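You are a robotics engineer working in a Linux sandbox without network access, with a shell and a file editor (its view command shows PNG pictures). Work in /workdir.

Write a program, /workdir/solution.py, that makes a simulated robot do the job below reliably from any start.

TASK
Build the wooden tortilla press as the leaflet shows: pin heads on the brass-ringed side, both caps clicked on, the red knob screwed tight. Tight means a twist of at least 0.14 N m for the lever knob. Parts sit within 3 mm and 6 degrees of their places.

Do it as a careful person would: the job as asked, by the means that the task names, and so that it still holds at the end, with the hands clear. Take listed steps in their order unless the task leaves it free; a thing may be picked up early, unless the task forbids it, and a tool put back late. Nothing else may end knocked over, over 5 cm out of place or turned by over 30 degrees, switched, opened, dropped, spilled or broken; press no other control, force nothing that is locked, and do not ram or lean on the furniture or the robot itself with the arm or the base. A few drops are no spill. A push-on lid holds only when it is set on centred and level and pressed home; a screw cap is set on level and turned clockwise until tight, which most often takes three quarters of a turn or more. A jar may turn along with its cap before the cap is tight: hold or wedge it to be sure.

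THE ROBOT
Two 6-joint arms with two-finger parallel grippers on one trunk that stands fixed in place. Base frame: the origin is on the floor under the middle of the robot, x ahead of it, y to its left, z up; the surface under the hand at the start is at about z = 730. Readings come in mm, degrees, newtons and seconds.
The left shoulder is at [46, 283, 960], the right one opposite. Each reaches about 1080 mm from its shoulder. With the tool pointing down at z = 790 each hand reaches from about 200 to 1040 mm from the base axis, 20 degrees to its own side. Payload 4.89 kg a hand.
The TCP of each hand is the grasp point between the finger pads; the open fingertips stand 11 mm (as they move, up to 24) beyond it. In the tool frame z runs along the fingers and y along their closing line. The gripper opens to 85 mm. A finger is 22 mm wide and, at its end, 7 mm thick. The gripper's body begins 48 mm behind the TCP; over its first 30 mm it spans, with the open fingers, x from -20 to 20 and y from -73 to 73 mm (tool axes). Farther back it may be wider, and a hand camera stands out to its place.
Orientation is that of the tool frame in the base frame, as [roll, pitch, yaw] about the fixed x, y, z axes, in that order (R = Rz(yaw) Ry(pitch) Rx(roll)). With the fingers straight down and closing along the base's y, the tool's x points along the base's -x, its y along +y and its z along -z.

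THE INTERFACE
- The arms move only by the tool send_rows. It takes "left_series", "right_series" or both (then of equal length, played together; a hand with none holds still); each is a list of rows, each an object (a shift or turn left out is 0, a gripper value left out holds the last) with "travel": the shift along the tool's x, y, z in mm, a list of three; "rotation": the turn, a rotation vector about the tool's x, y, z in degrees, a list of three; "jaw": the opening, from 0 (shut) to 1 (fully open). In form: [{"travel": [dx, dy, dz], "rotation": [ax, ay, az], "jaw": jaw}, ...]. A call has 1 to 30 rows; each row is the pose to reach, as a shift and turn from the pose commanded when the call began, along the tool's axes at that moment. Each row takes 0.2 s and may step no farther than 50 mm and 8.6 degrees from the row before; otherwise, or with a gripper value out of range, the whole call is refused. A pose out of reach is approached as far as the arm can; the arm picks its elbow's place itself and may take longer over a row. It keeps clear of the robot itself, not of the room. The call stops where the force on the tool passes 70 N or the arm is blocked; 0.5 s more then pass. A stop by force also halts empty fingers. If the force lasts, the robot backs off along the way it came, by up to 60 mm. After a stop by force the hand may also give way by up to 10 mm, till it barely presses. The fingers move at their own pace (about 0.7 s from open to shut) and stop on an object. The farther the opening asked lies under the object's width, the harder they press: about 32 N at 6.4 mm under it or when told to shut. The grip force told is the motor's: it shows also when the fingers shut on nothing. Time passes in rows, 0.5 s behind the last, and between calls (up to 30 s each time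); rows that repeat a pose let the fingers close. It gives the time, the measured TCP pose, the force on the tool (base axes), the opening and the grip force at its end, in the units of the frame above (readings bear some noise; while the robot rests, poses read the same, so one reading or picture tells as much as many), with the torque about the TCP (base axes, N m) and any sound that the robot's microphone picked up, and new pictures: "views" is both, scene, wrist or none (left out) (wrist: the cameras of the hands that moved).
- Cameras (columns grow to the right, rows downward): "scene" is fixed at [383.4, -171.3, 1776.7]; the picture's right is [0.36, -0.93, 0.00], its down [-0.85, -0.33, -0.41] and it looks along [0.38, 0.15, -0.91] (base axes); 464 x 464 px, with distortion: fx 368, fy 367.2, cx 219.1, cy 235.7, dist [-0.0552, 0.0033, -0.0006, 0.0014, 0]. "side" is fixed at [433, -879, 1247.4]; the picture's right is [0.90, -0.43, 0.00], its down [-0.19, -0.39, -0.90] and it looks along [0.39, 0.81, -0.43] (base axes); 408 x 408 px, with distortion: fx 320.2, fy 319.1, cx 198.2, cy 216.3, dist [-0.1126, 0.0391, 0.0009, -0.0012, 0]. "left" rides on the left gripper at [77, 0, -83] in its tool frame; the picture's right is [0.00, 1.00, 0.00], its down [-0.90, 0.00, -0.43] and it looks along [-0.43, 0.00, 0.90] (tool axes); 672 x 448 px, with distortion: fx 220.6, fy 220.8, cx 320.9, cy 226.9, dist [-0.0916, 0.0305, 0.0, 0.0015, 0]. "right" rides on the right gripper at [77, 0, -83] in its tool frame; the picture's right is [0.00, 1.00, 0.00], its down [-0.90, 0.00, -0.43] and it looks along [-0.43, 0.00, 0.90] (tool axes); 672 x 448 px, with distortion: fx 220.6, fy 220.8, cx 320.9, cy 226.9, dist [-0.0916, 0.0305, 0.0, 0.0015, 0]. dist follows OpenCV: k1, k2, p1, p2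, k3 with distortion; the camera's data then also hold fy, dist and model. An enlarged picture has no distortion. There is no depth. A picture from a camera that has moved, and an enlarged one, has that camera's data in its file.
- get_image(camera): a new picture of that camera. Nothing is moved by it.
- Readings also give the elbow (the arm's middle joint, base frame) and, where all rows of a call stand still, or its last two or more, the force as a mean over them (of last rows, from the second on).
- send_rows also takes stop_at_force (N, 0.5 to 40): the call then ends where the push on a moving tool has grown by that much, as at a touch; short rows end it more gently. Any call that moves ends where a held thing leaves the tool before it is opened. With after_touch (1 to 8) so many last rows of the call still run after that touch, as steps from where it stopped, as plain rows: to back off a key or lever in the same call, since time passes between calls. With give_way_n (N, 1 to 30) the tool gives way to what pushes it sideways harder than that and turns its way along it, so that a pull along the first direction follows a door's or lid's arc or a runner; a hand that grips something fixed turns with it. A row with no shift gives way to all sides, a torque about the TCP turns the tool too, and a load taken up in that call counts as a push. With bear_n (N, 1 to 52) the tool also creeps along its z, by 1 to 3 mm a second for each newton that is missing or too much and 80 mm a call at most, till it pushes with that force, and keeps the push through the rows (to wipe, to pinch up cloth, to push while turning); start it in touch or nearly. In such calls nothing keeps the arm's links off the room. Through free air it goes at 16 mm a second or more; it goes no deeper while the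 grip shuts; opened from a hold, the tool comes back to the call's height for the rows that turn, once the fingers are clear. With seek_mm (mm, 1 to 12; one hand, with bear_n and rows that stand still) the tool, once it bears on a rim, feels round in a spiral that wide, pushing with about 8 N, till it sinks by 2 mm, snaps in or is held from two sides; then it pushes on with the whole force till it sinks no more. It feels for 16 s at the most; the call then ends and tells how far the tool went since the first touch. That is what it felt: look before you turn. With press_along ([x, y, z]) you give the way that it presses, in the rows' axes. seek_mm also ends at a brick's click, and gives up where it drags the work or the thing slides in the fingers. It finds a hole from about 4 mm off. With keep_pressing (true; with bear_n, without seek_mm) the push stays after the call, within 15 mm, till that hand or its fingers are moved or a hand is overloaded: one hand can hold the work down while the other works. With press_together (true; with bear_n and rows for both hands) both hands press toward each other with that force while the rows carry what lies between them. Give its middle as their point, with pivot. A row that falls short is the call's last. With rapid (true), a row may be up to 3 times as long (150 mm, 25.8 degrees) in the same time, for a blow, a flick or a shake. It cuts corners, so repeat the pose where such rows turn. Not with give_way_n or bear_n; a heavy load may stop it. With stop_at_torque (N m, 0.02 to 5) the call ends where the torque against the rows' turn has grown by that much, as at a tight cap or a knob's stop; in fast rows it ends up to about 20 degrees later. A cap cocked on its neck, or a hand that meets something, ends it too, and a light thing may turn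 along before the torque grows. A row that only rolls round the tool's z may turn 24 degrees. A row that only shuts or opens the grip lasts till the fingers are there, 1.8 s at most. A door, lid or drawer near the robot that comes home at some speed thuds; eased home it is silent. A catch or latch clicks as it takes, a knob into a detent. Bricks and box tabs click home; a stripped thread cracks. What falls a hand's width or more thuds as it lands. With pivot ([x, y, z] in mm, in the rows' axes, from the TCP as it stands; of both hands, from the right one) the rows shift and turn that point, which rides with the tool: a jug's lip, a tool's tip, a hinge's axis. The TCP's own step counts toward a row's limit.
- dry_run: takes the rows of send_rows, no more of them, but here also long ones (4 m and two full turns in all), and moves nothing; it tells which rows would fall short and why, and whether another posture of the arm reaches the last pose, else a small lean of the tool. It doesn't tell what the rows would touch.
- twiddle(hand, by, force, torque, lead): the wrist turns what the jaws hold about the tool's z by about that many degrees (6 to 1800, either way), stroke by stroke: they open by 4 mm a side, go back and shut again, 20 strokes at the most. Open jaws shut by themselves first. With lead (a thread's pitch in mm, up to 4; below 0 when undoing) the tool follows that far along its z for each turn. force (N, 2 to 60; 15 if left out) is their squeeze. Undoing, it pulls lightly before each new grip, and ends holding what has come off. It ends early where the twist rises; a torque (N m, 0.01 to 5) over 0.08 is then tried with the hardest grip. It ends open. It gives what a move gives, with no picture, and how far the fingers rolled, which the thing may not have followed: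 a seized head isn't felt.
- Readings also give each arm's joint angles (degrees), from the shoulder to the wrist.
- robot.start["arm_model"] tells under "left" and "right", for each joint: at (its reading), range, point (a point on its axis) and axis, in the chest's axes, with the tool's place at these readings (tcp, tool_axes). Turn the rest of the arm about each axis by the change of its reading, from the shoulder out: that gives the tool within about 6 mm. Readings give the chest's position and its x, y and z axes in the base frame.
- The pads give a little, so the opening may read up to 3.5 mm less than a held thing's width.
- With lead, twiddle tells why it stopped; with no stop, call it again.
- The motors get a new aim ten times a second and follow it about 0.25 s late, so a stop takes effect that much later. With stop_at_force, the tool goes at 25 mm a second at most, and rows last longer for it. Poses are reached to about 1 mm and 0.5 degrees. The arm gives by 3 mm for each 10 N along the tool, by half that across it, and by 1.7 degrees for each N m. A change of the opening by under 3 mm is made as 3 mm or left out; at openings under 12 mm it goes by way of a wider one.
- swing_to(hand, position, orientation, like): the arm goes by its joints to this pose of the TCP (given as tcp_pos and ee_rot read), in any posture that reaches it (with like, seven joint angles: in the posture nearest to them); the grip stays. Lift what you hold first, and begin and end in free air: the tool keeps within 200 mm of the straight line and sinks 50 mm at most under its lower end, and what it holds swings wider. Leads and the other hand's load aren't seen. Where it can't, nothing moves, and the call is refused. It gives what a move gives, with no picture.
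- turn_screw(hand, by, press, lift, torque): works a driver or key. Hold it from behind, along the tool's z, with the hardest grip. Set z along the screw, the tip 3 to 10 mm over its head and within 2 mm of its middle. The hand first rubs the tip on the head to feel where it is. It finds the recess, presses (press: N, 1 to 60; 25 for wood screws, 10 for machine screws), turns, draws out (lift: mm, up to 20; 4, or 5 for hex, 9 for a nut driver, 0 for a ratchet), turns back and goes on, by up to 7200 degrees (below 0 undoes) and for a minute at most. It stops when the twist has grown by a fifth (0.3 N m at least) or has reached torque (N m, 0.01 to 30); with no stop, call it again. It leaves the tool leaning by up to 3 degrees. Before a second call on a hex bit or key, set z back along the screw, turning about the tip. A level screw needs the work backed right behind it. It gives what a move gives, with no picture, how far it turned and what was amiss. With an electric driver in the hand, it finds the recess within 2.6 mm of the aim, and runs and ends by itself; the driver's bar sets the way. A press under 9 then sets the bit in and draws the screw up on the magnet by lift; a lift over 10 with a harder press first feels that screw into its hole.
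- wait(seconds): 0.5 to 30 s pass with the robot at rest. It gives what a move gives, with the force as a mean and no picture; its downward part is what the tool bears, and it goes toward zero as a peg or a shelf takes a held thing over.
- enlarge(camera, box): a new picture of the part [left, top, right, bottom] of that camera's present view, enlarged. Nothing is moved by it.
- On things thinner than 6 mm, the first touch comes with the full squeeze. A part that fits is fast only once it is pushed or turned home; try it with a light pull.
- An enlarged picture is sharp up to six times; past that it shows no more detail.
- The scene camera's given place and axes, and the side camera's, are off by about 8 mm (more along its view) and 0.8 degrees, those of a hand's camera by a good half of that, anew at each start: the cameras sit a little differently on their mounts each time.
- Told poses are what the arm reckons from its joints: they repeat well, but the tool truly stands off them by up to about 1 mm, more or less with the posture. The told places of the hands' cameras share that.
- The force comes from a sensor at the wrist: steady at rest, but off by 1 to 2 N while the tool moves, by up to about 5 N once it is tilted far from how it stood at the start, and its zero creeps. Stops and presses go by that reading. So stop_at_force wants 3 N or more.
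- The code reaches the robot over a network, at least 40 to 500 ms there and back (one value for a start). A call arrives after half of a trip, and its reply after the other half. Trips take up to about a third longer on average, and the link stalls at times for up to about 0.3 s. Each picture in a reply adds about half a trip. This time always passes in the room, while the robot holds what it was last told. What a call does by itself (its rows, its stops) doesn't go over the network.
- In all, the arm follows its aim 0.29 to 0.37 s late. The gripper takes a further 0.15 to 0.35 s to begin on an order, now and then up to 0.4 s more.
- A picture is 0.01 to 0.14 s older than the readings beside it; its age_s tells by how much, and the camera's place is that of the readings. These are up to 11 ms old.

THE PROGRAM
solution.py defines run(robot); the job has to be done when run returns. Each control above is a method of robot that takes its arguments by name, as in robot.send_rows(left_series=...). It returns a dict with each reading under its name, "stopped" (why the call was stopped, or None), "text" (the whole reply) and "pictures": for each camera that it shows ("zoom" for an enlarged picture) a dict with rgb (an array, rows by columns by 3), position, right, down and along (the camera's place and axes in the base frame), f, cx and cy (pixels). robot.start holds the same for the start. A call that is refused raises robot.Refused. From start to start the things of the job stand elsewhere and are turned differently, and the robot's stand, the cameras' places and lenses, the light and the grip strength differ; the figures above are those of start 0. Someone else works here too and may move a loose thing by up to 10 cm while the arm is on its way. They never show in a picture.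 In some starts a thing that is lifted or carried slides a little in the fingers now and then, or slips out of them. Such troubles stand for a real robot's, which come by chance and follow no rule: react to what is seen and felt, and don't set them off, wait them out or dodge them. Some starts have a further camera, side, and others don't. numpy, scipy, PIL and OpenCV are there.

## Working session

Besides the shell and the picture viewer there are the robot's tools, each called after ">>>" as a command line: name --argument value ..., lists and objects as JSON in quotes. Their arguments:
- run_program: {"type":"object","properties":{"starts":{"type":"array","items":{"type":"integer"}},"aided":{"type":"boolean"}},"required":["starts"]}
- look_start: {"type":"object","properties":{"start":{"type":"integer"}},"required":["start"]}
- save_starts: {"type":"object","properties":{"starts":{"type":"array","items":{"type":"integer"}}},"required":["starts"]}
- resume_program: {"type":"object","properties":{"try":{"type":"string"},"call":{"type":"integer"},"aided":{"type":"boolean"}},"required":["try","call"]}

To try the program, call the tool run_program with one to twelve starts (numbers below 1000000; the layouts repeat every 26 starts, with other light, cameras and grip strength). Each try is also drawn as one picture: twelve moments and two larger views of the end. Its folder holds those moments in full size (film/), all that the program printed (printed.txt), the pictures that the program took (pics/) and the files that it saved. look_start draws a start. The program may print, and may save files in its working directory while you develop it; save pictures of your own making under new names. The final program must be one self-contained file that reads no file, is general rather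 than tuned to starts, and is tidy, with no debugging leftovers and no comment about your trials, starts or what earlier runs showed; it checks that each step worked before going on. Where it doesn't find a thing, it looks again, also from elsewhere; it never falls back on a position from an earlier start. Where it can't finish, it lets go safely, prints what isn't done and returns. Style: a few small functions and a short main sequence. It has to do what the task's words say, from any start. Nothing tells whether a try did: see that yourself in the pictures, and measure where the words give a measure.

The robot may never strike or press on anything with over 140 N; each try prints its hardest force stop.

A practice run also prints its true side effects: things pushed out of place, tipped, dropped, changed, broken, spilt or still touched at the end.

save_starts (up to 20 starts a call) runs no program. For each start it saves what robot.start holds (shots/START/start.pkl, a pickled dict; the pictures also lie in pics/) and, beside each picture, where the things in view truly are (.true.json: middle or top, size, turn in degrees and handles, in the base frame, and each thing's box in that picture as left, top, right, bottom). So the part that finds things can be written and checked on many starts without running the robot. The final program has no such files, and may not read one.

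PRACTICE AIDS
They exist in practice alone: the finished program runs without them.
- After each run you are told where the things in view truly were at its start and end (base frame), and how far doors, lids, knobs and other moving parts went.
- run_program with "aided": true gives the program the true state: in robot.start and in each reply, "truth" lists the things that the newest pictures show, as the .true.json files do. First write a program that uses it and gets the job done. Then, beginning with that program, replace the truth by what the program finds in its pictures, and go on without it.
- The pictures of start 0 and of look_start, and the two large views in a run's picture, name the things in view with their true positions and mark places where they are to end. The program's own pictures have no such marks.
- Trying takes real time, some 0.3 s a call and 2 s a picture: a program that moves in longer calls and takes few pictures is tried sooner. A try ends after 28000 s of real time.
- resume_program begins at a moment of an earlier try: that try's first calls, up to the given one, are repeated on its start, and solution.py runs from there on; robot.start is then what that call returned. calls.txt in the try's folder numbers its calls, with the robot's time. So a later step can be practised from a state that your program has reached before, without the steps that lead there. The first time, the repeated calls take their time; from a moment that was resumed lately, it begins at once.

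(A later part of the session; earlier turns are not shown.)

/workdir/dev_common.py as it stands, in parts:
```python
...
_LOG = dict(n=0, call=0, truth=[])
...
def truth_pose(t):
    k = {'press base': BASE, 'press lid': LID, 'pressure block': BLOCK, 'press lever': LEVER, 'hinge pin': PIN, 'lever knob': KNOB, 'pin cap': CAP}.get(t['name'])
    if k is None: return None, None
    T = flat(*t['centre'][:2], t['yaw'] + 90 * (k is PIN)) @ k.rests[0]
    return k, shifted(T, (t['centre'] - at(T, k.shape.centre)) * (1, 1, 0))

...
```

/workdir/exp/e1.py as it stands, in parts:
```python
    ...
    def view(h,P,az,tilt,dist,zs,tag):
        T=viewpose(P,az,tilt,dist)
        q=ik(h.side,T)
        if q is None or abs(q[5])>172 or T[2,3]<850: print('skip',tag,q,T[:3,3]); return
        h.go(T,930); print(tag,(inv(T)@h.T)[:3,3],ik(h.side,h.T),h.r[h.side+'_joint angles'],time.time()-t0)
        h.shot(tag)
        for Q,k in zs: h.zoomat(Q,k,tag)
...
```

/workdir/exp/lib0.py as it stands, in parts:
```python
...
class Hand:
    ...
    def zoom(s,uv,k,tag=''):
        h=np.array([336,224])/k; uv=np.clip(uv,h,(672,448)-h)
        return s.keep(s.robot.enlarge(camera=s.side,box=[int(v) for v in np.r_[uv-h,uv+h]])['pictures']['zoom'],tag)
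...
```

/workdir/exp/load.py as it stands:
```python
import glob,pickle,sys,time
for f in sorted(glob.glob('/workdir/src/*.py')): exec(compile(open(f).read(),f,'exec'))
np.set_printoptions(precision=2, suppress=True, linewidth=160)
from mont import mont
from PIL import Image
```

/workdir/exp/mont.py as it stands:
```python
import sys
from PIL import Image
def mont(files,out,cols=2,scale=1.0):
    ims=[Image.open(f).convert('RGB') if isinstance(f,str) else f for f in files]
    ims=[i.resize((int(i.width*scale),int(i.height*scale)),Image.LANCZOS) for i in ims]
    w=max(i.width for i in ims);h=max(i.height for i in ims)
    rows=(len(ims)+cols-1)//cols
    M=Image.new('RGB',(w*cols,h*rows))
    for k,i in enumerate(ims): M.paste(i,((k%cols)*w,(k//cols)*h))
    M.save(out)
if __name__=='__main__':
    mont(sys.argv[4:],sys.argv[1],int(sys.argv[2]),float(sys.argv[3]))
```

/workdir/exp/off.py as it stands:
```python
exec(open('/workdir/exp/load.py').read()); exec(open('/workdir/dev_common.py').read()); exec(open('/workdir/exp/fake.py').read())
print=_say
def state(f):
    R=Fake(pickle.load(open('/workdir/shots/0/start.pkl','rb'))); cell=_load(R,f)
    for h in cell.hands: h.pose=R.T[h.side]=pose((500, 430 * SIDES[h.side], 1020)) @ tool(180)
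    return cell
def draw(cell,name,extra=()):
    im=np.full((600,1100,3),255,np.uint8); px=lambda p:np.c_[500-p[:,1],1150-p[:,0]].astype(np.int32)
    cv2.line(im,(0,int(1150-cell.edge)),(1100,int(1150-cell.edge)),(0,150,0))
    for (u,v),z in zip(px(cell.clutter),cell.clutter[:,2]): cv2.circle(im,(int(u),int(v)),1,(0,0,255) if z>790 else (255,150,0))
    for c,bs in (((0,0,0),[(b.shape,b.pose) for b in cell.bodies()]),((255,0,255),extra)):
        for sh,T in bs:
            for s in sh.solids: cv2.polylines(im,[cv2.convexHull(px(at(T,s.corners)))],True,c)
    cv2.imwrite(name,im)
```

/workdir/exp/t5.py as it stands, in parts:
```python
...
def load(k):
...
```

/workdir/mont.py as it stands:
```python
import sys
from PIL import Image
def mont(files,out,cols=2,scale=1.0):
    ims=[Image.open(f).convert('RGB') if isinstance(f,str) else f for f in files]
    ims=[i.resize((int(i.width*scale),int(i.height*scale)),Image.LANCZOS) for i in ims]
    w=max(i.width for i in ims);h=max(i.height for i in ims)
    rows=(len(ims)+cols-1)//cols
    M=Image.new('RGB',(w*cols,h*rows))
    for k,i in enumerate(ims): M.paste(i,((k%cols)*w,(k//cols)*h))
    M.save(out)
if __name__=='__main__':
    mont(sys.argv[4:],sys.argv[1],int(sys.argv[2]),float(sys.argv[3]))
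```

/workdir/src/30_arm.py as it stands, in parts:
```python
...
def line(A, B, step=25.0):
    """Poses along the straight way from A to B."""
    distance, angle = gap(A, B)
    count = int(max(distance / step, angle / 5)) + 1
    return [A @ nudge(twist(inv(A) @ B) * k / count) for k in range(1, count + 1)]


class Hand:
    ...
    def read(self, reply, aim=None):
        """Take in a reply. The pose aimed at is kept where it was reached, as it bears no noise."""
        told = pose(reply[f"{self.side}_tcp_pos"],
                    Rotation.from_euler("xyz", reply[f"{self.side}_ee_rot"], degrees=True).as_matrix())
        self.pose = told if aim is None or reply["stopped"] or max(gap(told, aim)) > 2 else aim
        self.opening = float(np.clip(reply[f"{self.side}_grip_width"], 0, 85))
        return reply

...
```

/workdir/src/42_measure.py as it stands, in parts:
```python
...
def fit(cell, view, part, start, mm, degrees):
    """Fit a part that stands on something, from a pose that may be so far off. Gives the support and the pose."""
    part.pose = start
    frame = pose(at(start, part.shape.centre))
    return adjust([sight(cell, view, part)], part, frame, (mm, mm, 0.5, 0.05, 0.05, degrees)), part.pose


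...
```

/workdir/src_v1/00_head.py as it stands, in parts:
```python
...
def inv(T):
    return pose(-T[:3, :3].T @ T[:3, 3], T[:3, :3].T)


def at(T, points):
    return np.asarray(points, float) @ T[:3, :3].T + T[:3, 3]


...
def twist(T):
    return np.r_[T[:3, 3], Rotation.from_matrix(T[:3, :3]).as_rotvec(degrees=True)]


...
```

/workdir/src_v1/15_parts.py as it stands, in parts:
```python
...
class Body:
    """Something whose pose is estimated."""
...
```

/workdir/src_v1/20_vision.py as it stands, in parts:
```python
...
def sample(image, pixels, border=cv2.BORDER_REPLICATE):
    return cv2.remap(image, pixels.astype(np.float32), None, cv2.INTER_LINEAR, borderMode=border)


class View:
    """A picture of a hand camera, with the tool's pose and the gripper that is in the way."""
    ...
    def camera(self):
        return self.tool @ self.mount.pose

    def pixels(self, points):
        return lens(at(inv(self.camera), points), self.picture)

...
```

```bash
cd /workdir && grep -v -E "^>>|checkpoint|found:" runs/018_start0/log.txt | cut -c1-190 | sed -n '/lid cap/,$p' | grep -v "stop_at_force': 8" | head -90
```

```text
   fit o011 f1280 lid cap sup 0.99 [-0.65 -0.05 -0.08  0.   -0.   -0.06]
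   measured lid cap true-believed [-0.2  0.4 -0.4] t0
 #123 send_rows {} r p[735.6 113.1 771.1] F[ 0.1 -0.4 15.3] T[-0.11 -0.49  0.17] w0.0 the right forearm leant on something, up to 59 N / hardest press of base, trunk or arm so far: 59 N
the fingers missed the lid cap
 #124 send_rows {} l p[ 498.6  429.  1020.6] F[ 0.  -0.2 -0.1] T[ 0.02 -0.01 -0.04] w31.5 the right forearm leant on something, up to 29 N / hardest press of base, trunk or arm so far: 59 N
 #125 send_rows {} l p[ 498.8  429.3 1060.6] F[ 0.2 -0.7 -0.6] T[ 0.09  0.   -0.02] w31.5 the right forearm leant on something, up to 28 N / hardest press of base, trunk or arm so far: 59 N
 #126 send_rows {} l p[ 498.2  429.1 1020.8] F[ 0.5 -0.6  0.3] T[0.07 0.06 0.01] w31.5 the right forearm leant on something, up to 27 N / hardest press of base, trunk or arm so far: 59 N
 #127 send_rows {} r p[736.4 113.8 771.8] F[-2.2  0.1 -1.1] T[-0.05 -0.31  0.15] w8.1 the right forearm leant on something, up to 26 N / hardest press of base, trunk or arm so far: 59 N
 #128 send_rows {} r p[734.9 110.5 794.8] F[-2.1  0.8 -1.6] T[-0.15 -0.35  0.07] w8.1 the right forearm leant on something, up to 7 N / hardest press of base, trunk or arm so far: 59 N
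 #129 send_rows {} r p[ 674.8 -309.3 1013.9] F[-0.6  1.1 -0.2] T[-0.15 -0.06  0.03] w8.1 hardest press of base, trunk or arm so far: 59 N
 #130 send_rows {} r p[ 498.5 -429.4 1018.4] F[ 0.3  0.8 -0.2] T[-0.12  0.06 -0.01] w8.1 hardest press of base, trunk or arm so far: 59 N
 #131 send_rows {} l p[ 720.3  199.4 1049.1] F[ 0.7 -0.5 -0.2] T[0.07 0.08 0.  ] w85.1 hardest press of base, trunk or arm so far: 59 N
 #134 send_rows {} l p[ 720.4  -39.5 1049.6] F[ 1.2  0.  -0.2] T[ 0.02  0.17 -0.02] w85.1 hardest press of base, trunk or arm so far: 59 N
 #137 send_rows {} l p[ 499.4  429.6 1020.4] F[ 0.4 -0.2 -0.4] T[0.   0.04 0.01] w85.1 hardest press of base, trunk or arm so far: 59 N
 #138 send_rows {} r p[ 719.  -259.9 1049.9] F[ 0.1  0.8 -0.5] T[-0.12 -0.02 -0.03] w85.1 hardest press of base, trunk or arm so far: 59 N
 #141 send_rows {} r p[ 719.9 -479.4 1050. ] F[ 0.1  1.1 -0.8] T[-0.18  0.01 -0.02] w85.1 hardest press of base, trunk or arm so far: 59 N
 #144 send_rows {} r p[ 499.2 -429.2 1018.8] F[0.7 0.9 0.3] T[-0.11  0.09 -0.01] w85.1 hardest press of base, trunk or arm so far: 59 N
 #145 send_rows {} l p[655.5 -49.1 950.9] F[-1.   0.1 -0.3] T[-0.01 -0.17  0.  ] w85.1 hardest press of base, trunk or arm so far: 59 N
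   fit o012 f342 base sup 0.84 [ 1.04 -1.23  0.05  0.   -0.02 -0.22]
   fit o012 f342 base sup 0.49 [ 3.1   0.13 -0.08  0.    0.   -1.1 ]
   measured base true-believed [-0.2  1.2 -0.5] t0
 #148 send_rows {} l p[ 497.1  429.  1020.1] F[-0.2 -0.8  0.6] T[ 0.14 -0.06 -0.01] w85.1 hardest press of base, trunk or arm so far: 59 N
 #149 send_rows {} r p[ 760.6 -117.9  976.7] F[-1.6  0.1 -1.1] T[-0.07 -0.27  0.11] w33.6 hardest press of base, trunk or arm so far: 59 N
 #150 send_rows {} r p[740.3 114.  800.9] F[-2.2  0.2 -1.2] T[-0.08 -0.32  0.15] w33.6 hardest press of base, trunk or arm so far: 59 N
   fit o013 f1280 lid cap sup 0.99 [-0.36 -0.02 -0.12 -0.   -0.   -0.12]
   measured lid cap true-believed [ 0.   0.3 -0.4] t0
 #153 send_rows {} r p[738.2 114.1 801.5] F[-1.8  0.1 -0.9] T[-0.05 -0.26  0.12] w33.6 hardest press of base, trunk or arm so far: 59 N
 #155 send_rows {} r p[739.4 117.4 766.2] F[-1.5  0.5  2.4] T[-0.15 -0.32  0.09] w17.7 the right forearm leant on something, up to 45 N / hardest press of base, trunk or arm so far: 59 N
 #156 send_rows {} r p[ 787.2 -132.   857.2] F[ 2.2  1.5 -0.5] T[-0.14  0.23  0.11] w17.7 the right forearm leant on something, up to 38 N / hardest press of base, trunk or arm so far: 59 N
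 #157 send_rows {} r p[ 793.3 -158.6  802.7] F[2.8 1.3 0.1] T[-0.15  0.25  0.2 ] w17.7 hardest press of base, trunk or arm so far: 59 N
   fit o014 f1017 lid cap sup 0.50 [ 0.39  0.13 -0.04 -0.08 -0.02  0.03]
   fit o014 f1017 lid cap sup 0.80 [  1.27  -0.08 -11.06  -0.05  -2.4   -0.01]
   held lid cap true-believed [ 2.  10.  -1.4] t90 -> [-1.1 -0.6 -0.5] t90
   fit o014 f1017 base sup 0.95 [-1.94  0.06  0.49  0.01 -0.    0.34]
 #160 send_rows {} r p[ 789.9 -165.6  802.5] F[ 2.2  1.1 -0.1] T[-0.12  0.2   0.16] w17.7 hardest press of base, trunk or arm so far: 59 N
   fit o015 f1077 lid cap sup 0.80 [ 0.03  0.02 -0.3   0.01 -0.03 -0.  ]
   fit o015 f1077 lid cap sup 0.81 [-0.03  0.05 -1.71  0.09  0.7  -0.  ]
   held lid cap true-believed [-1.1 -0.9 -0.1] t92 -> [-1.2 -1.2 -0. ] t92
   fit o015 f1077 base sup 0.97 [-0.63  0.12 -0.14 -0.01  0.   -0.11]
 #163 send_rows {} r p[ 790.1 -165.8  802.2] F[2.7 1.4 0.1] T[-0.16  0.22  0.2 ] w17.7 hardest press of base, trunk or arm so far: 59 N
 #164 send_rows {} l p[826.7 109.2 967.9] F[ 0. -1. -1.] T[ 0.1  -0.01 -0.03] w0.0 hardest press of base, trunk or arm so far: 59 N
 #165 send_rows {} l p[842.6   1.5 807.4] F[ 0.8 -0.1 -1.2] T[-0.01  0.08 -0.07] w0.0 hardest press of base, trunk or arm so far: 59 N
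 #166 send_rows {'stop_at_force': 3} l p[838.2 -14.  807.6] F[ 0.5 -0.4 -0.9] T[ 0.01  0.04 -0.07] w0.0 hardest press of base, trunk or arm so far: 59 N
 #167 send_rows {} r p[ 789.7 -166.2  802.2] F[2.3 2.  0.6] T[-0.26  0.2   0.15] w17.7 hardest press of base, trunk or arm so far: 59 N
 #168 send_rows {'stop_at_force': 6} r p[ 796.3 -146.5  802.4] F[ 1.3  0.2 -0.2] T[-0.16  0.14  0.11] w17.7 hardest press of base, trunk or arm so far: 59 N
 #169 send_rows {'stop_at_force': 30} r p[ 797.1 -145.6  802.6] F[ 2.4  0.4 -0.9] T[-0.27  0.23  0.09] w17.7 l p[838.7 -14.3 807.6] F[ 0.3  1.5 -0.4] T[-0.05 -0.01 -0.05] w0.0 heard: snap / 
 #170 send_rows {} l p[843.6   4.3 807.3] F[ 0.  0. -1.] T[-0.06 -0.05 -0.02] w0.0 hardest press of base, trunk or arm so far: 59 N
 #171 send_rows {} r p[ 796.7 -144.8  802.6] F[ 2.7  0.8 -0.3] T[-0.05  0.23  0.19] w25.3 hardest press of base, trunk or arm so far: 59 N
 #172 send_rows {} r p[ 784.4 -183.2  803. ] F[ 3.2  1.1 -0.2] T[-0.08  0.28  0.25] w25.3 hardest press of base, trunk or arm so far: 59 N
   fit o016 f346 base sup 0.98 [ 0.3  -0.1  -0.32  0.03  0.    0.61]
   fit o016 f346 base sup 0.62 [ 0.66  2.26 -0.68 -0.04 -0.01  0.33]
   measured base true-believed [-0.9 -0.9 -0.5] t0
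 #175 send_rows {} l p[ 653.4  353.6 1035. ] F[ 1. -1.  0.] T[ 0.16  0.09 -0.04] w0.0 hardest press of base, trunk or arm so far: 59 N
 #176 send_rows {} l p[ 499.9  430.3 1020.2] F[ 0.6 -0.8 -0.5] T[ 0.12  0.07 -0.02] w0.0 hardest press of base, trunk or arm so far: 59 N
 #177 send_rows {} r p[ 865.6 -262.3  815.5] F[0.1 0.7 1. ] T[-0.13  0.02 -0.01] w46.0 hardest press of base, trunk or arm so far: 59 N
   fit o017 f696 block sup 0.99 [ 1.93 -0.06  0.77 -0.   -0.   -0.08]
   measured block true-believed [-1.   0.3 -0.9] t0
 #180 send_rows {} r p[ 863.2 -262.4  816.4] F[ 0.3  1.3 -0.1] T[-0.19  0.03 -0.01] w46.0 hardest press of base, trunk or arm so far: 59 N
 #182 send_rows {} r p[ 862.9 -262.4  757.1] F[ 0.   1.  -0.1] T[-0.18  0.01 -0.01] w29.9 hardest press of base, trunk or arm so far: 59 N
 #183 send_rows {} r p[715.5 -47.9 857.9] F[ 1.1  0.8 -0.1] T[-0.1   0.14 -0.01] w29.9 hardest press of base, trunk or arm so far: 59 N
   fit o018 f418 block sup 1.00 [-0.05 -0.03 -0.18 -0.03  0.06  0.06]
   fit o018 f418 block sup 1.00 [-0.06 -0.14 -0.34 -0.2   0.07  0.08]
   held block true-believed [-0.4  0.5 -0.9] t0 -> [-0.4  0.5 -0.7] t0
   fit o018 f418 lid sup 0.98 [ 1.47 -0.35 -0.18  0.01 -0.   -0.59]
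 #186 send_rows {} r p[714.5 -48.5 857.5] F[ 0.6  0.6 -0.3] T[-0.08  0.09 -0.01] w29.9 hardest press of base, trunk or arm so far: 59 N
 #187 send_rows {} r p[714.5 -48.4 857.5] F[ 0.5  0.7 -0.3] T[-0.09  0.07 -0.02] w29.9 hardest press of base, trunk or arm so far: 59 N
 #188 send_rows {'stop_at_force': 14} r p[715.4 -48.3 833.1] F[0.9 0.5 0.4] T[-0.1   0.07  0.01] w29.9 hardest press of base, trunk or arm so far: 59 N / stopped in row 18 (right hand): touc
 #189 send_rows {} r p[715.4 -48.3 833.1] F[0.6 0.7 0.3] T[-0.13  0.07  0.01] w37.3 hardest press of base, trunk or arm so far: 59 N
 #190 send_rows {} r p[715.2 -48.4 892.8] F[0.4 0.9 0.1] T[-0.12  0.06 -0.03] w37.3 hardest press of base, trunk or arm so far: 59 N
   fit o019 f700 block sup 0.99 [ 0.53 -0.36  0.88 -0.01  0.   -0.26]
   measured block true-believed [-0.4  0.8 -1. ] t0 off seat [ -0.53   0.36   0.88  -0.    -0.01 179.74]
 #193 send_rows {} r p[ 835.7 -381.9  861.3] F[-0.1  0.4 -0.3] T[-0.07 -0.02 -0.01] w46.0 hardest press of base, trunk or arm so far: 59 N
   fit o020 f306 lever sup 0.99 [-0.18  0.75  0.18 -0.   -0.   -0.04]
   fit o020 f306 lever sup 0.95 [ 0.16 -4.21  0.26  0.    0.   -0.04]
   fit o021 f1243 body sup 0.93 [-0.29 -0.33 -0.22  0.    0.   -0.  ]
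   fit o022 f1243 body sup 0.10 [-0.24 -0.61  0.02  0.   -0.    0.  ]
   measured lever true-believed [-2.7  0.1 -0.3] t0
 #200 send_rows {} r p[ 835.4 -381.6  861.8] F[-0.3  0.8  0.1] T[-0.11 -0.05 -0.02] w46.0 hardest press of base, trunk or arm so far: 59 N
 #202 send_rows {} r p[ 835.8 -381.6  757.2] F[0.9 0.7 0.8] T[-0.08 -0.02  0.03] w29.9 hardest press of base, trunk or arm so far: 59 N
 #203 send_rows {} r p[689.7 -41.3 892.4] F[ 0.7  1.  -1.6] T[-0.13  0.14 -0.02] w29.9 hardest press of base, trunk or arm so far: 59 N
   fit o023 f293 lever sup 0.93 [ 0.17 -0.02  0.08 -0.05  0.03 -0.26]
   fit o023 f293 lever sup 0.97 [ 0.15  0.12  0.09  0.81  0.05 -0.09]
   held lever true-believed [-2.9  1.1 -1.2] t0 -> [-2.8  1.3 -1.2] t0
   fit o023 f293 base sup 0.89 [ 0.9   0.74  0.19 -0.    0.    0.  ]
 #206 send_rows {} r p[692.3 -40.4 891.7] F[ 0.   0.5 -1.7] T[-0.05  0.06 -0.02] w29.9 hardest press of base, trunk or arm so far: 59 N
   fit o024 f294 lever sup 0.94 [ 0.02 -0.01  0.03 -0.04  0.   -0.02]
   fit o024 f294 lever sup 0.97 [-0.01  0.17 -0.    0.92  0.03  0.17]
   held lever true-believed [-3.4  1.6 -0.5] t0 -> [-3.4  1.7 -0.5] t0
   fit o024 f294 base sup 0.93 [ 0.7   0.08  0.08 -0.    0.   -0.28]
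 #209 send_rows {} r p[692.7 -41.3 891.5] F[ 0.   0.9 -1.6] T[-0.12  0.06 -0.02] w29.9 hardest press of base, trunk or arm so far: 59 N
```

```bash
cd /workdir && grep -l "leant" runs/0*/log.txt runs/0*/printed.txt; python mont.py v/a.png 2 1 runs/018_start0/o020.png runs/018_start0/o024.png $(grep -E "fit .* lever sup" runs/018_start3/log.txt | awk '{print "runs/018_start3/"$2".png"}' | uniq | head -2) && echo ok; grep -E "lever" runs/018_start3/log.txt | cut -c1-150 | head -12
```

```text
runs/018_start0/log.txt
ok
   found: base [-1.3  1.  -0.3] t0; lid [-0.7  0.9 -0.4] t0; lid pin [-2.3  1.4  0.1] t94; lid cap [ 3.5  1.  -0.5] t0; block [-1.   1.6 -0.1] t0; lev
== checkpoint lay_on lever call 128
>> #128 take  [right cost 4.0 grip 0.0 to [ 729.53 -177.14  818.87]] lever
   fit o018 f304 lever sup 1.00 [-0.28 -4.53  0.16 -0.    0.   -0.05]
   fit o018 f304 lever sup 0.97 [ 0.25  3.9   0.15  0.   -0.   -0.05]
   measured lever true-believed [-0.8 -0.1 -0.1] t0
   fit o021 f293 lever sup 0.98 [ 0.19 -0.03  0.12 -0.13  0.09 -0.  ]
   fit o021 f293 lever sup 0.99 [ 0.22 -0.22 -0.45 -0.82  0.09 -0.04]
   held lever true-believed [1.6 0.6 0.2] t0 -> [1.6 0.8 0.1] t0
   fit o022 f304 lever sup 0.95 [-0.12  0.24  0.04  0.   -0.    0.23]
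   measured lever true-believed [1.4 0.8 0.6] t0 off seat [-0.12  0.24  0.04  0.   -0.    0.23]
== checkpoint push_pin lever pin call 151
```

View /workdir/v/a.png

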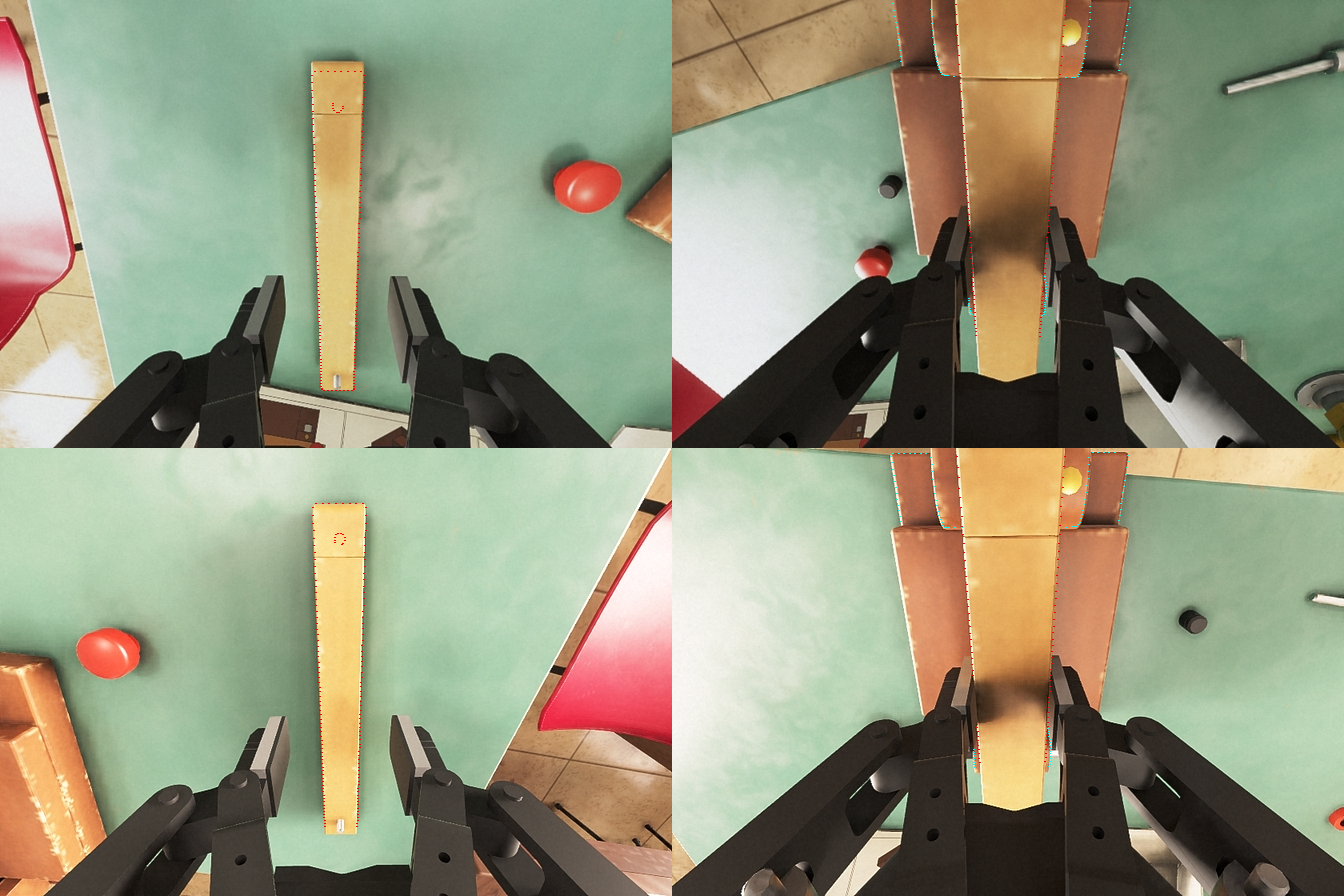

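```bash
cd /workdir && ls runs/018_start0/pics | head -8; ls runs/018_start0/pics | wc -l; cat runs/018_start0/pics/*zoom.json | head -c 600; echo; cat >> exp/off.py <<'P'
import json
def zooms(run): return sorted(glob.glob(f'/workdir/runs/{run}/pics/*zoom.png'))
def picture(f):
    j=json.load(open(f[:-4]+'.json')); j['rgb']=np.array(Image.open(f).convert('RGB')); return j
def find_zoom(run,tag):
    o=cv2.imread(f'/workdir/runs/{run}/{tag}.png')[::8,::8].astype(int)
    return min(zooms(run),key=lambda f:abs(cv2.imread(f)[::8,::8]-o).mean())
def view_of(run,tag,side,opening):
    d=pickle.load(open(glob.glob(f'/workdir/runs/{run}/state*.pkl')[0],'rb'))
    return View(picture(find_zoom(run,tag)),Body(None,d['mounts'][side=='right']),opening)
def state_before(run,call): return state(max((f for f in glob.glob(f'/workdir/runs/{run}/state*.pkl') if int(f.split('state')[-1][:-4])<=call),key=lambda f:int(f.split('state')[-1][:-4])))
def rectify(view,T,xs,ys,z,s=6):
    g=np.stack(np.meshgrid(np.arange(*ys,1/s),np.arange(*xs,1/s)),2); P=np.c_[g[...,1].ravel(),g[...,0].ravel(),np.full(g.size//2,z)]
    im=sample(view.picture['rgb'],view.pixels(at(T,P)).reshape(g.shape))[...,::-1].copy()
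    for y in range(int(np.ceil(ys[0]/10))*10,ys[1],10): u=int((y-ys[0])*s); cv2.line(im,(u,0),(u,8),(0,0,255)); cv2.putText(im,str(y),(u-12,20),0,.4,(0,0,255))
    return im
P
grep -E "checkpoint lay_on lever|fit .* lever sup" runs/018_start5/log.txt | head -3
cat > exp/u3.py <<'P'
exec(open('/workdir/exp/off.py').read()); _LOG['on']=False
rows=[]
for run,tag,tr in (('018_start0','o020',(873,-376,-82)),('018_start3','o018',(870,-473,102)),('018_start5',sys.argv[1],(815,-518,-104))):
    v=view_of(run,tag,'right',46); cell=state(glob.glob(f'runs/{run}/state*.pkl')[0]); lever=cell.parts[5]
    for p in cell.parts: p.carrier=None; p.offset=None
    T=truth_pose(dict(name='press lever',centre=np.array([*tr[:2],749.]),yaw=tr[2]))[1]
    s,F=fit(cell,v,lever,T,1.5,1); print(run,s,twist(inv(T)@F),'eye',at(inv(F),v.camera[:3,3]))
    rows.append(np.hstack([rectify(v,F,(-22,22),(-130,-60),26.3),rectify(v,F,(-22,22),(110,170),26.3)]))
cv2.imwrite('v/a.png',np.vstack(rows))
P
python exp/u3.py $(grep -E "fit .* lever sup" runs/018_start5/log.txt | head -1 | awk '{print $2}')
```

```text
000_left.json
000_left.png
000_right.json
000_right.png
000_scene.json
000_scene.png
000_side.json
000_side.png
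102
{"position": [615.4, 300.2, 1141.4], "right": [0.0025, 1.0, 0.0009], "down": [0.997, -0.0025, -0.0776], "along": [-0.0776, 0.0011, -0.997], "f": 329.0, "cx": 336.7, "cy": 95.7, "age_s": 0.046}{"position": [615.4, 300.2, 1141.4], "right": [0.0025, 1.0, 0.0009], "down": [0.997, -0.0025, -0.0776], "along": [-0.0776, 0.0011, -0.997], "f": 329.0, "cx": 336.7, "cy": 95.7, "age_s": 0.034}{"position": [615.3, -420.8, 1141.0], "right": [0.0033, 1.0, 0.0021], "down": [0.9971, -0.0031, -0.0761], "along": [-0.0761, 0.0022, -0.9971], "f": 329.0, "cx": 336.7, "cy": 95.7, "age_s": 0.04}{"position": [615.3, -
== checkpoint lay_on lever call 148
   fit o020 f294 lever sup 0.99 [ 0.24 -0.24  0.14 -0.01  0.    0.01]
   fit o020 f294 lever sup 0.94 [-0.22 -0.57  0.46 -0.    0.    0.02]
018_start0 0.9928099351625457 [ 0.58  2.4   0.3  -0.   -0.    0.43] eye [  -0.87 -105.85  221.16]
018_start3 0.9953138703875529 [-0.13 -0.81  0.15 -0.    0.   -0.22] eye [  0.83 -95.56 225.12]
018_start5 0.9890939823200918 [-0.47 -0.28  0.15 -0.01 -0.    0.56] eye [ -1.97 -96.26 214.41]
```

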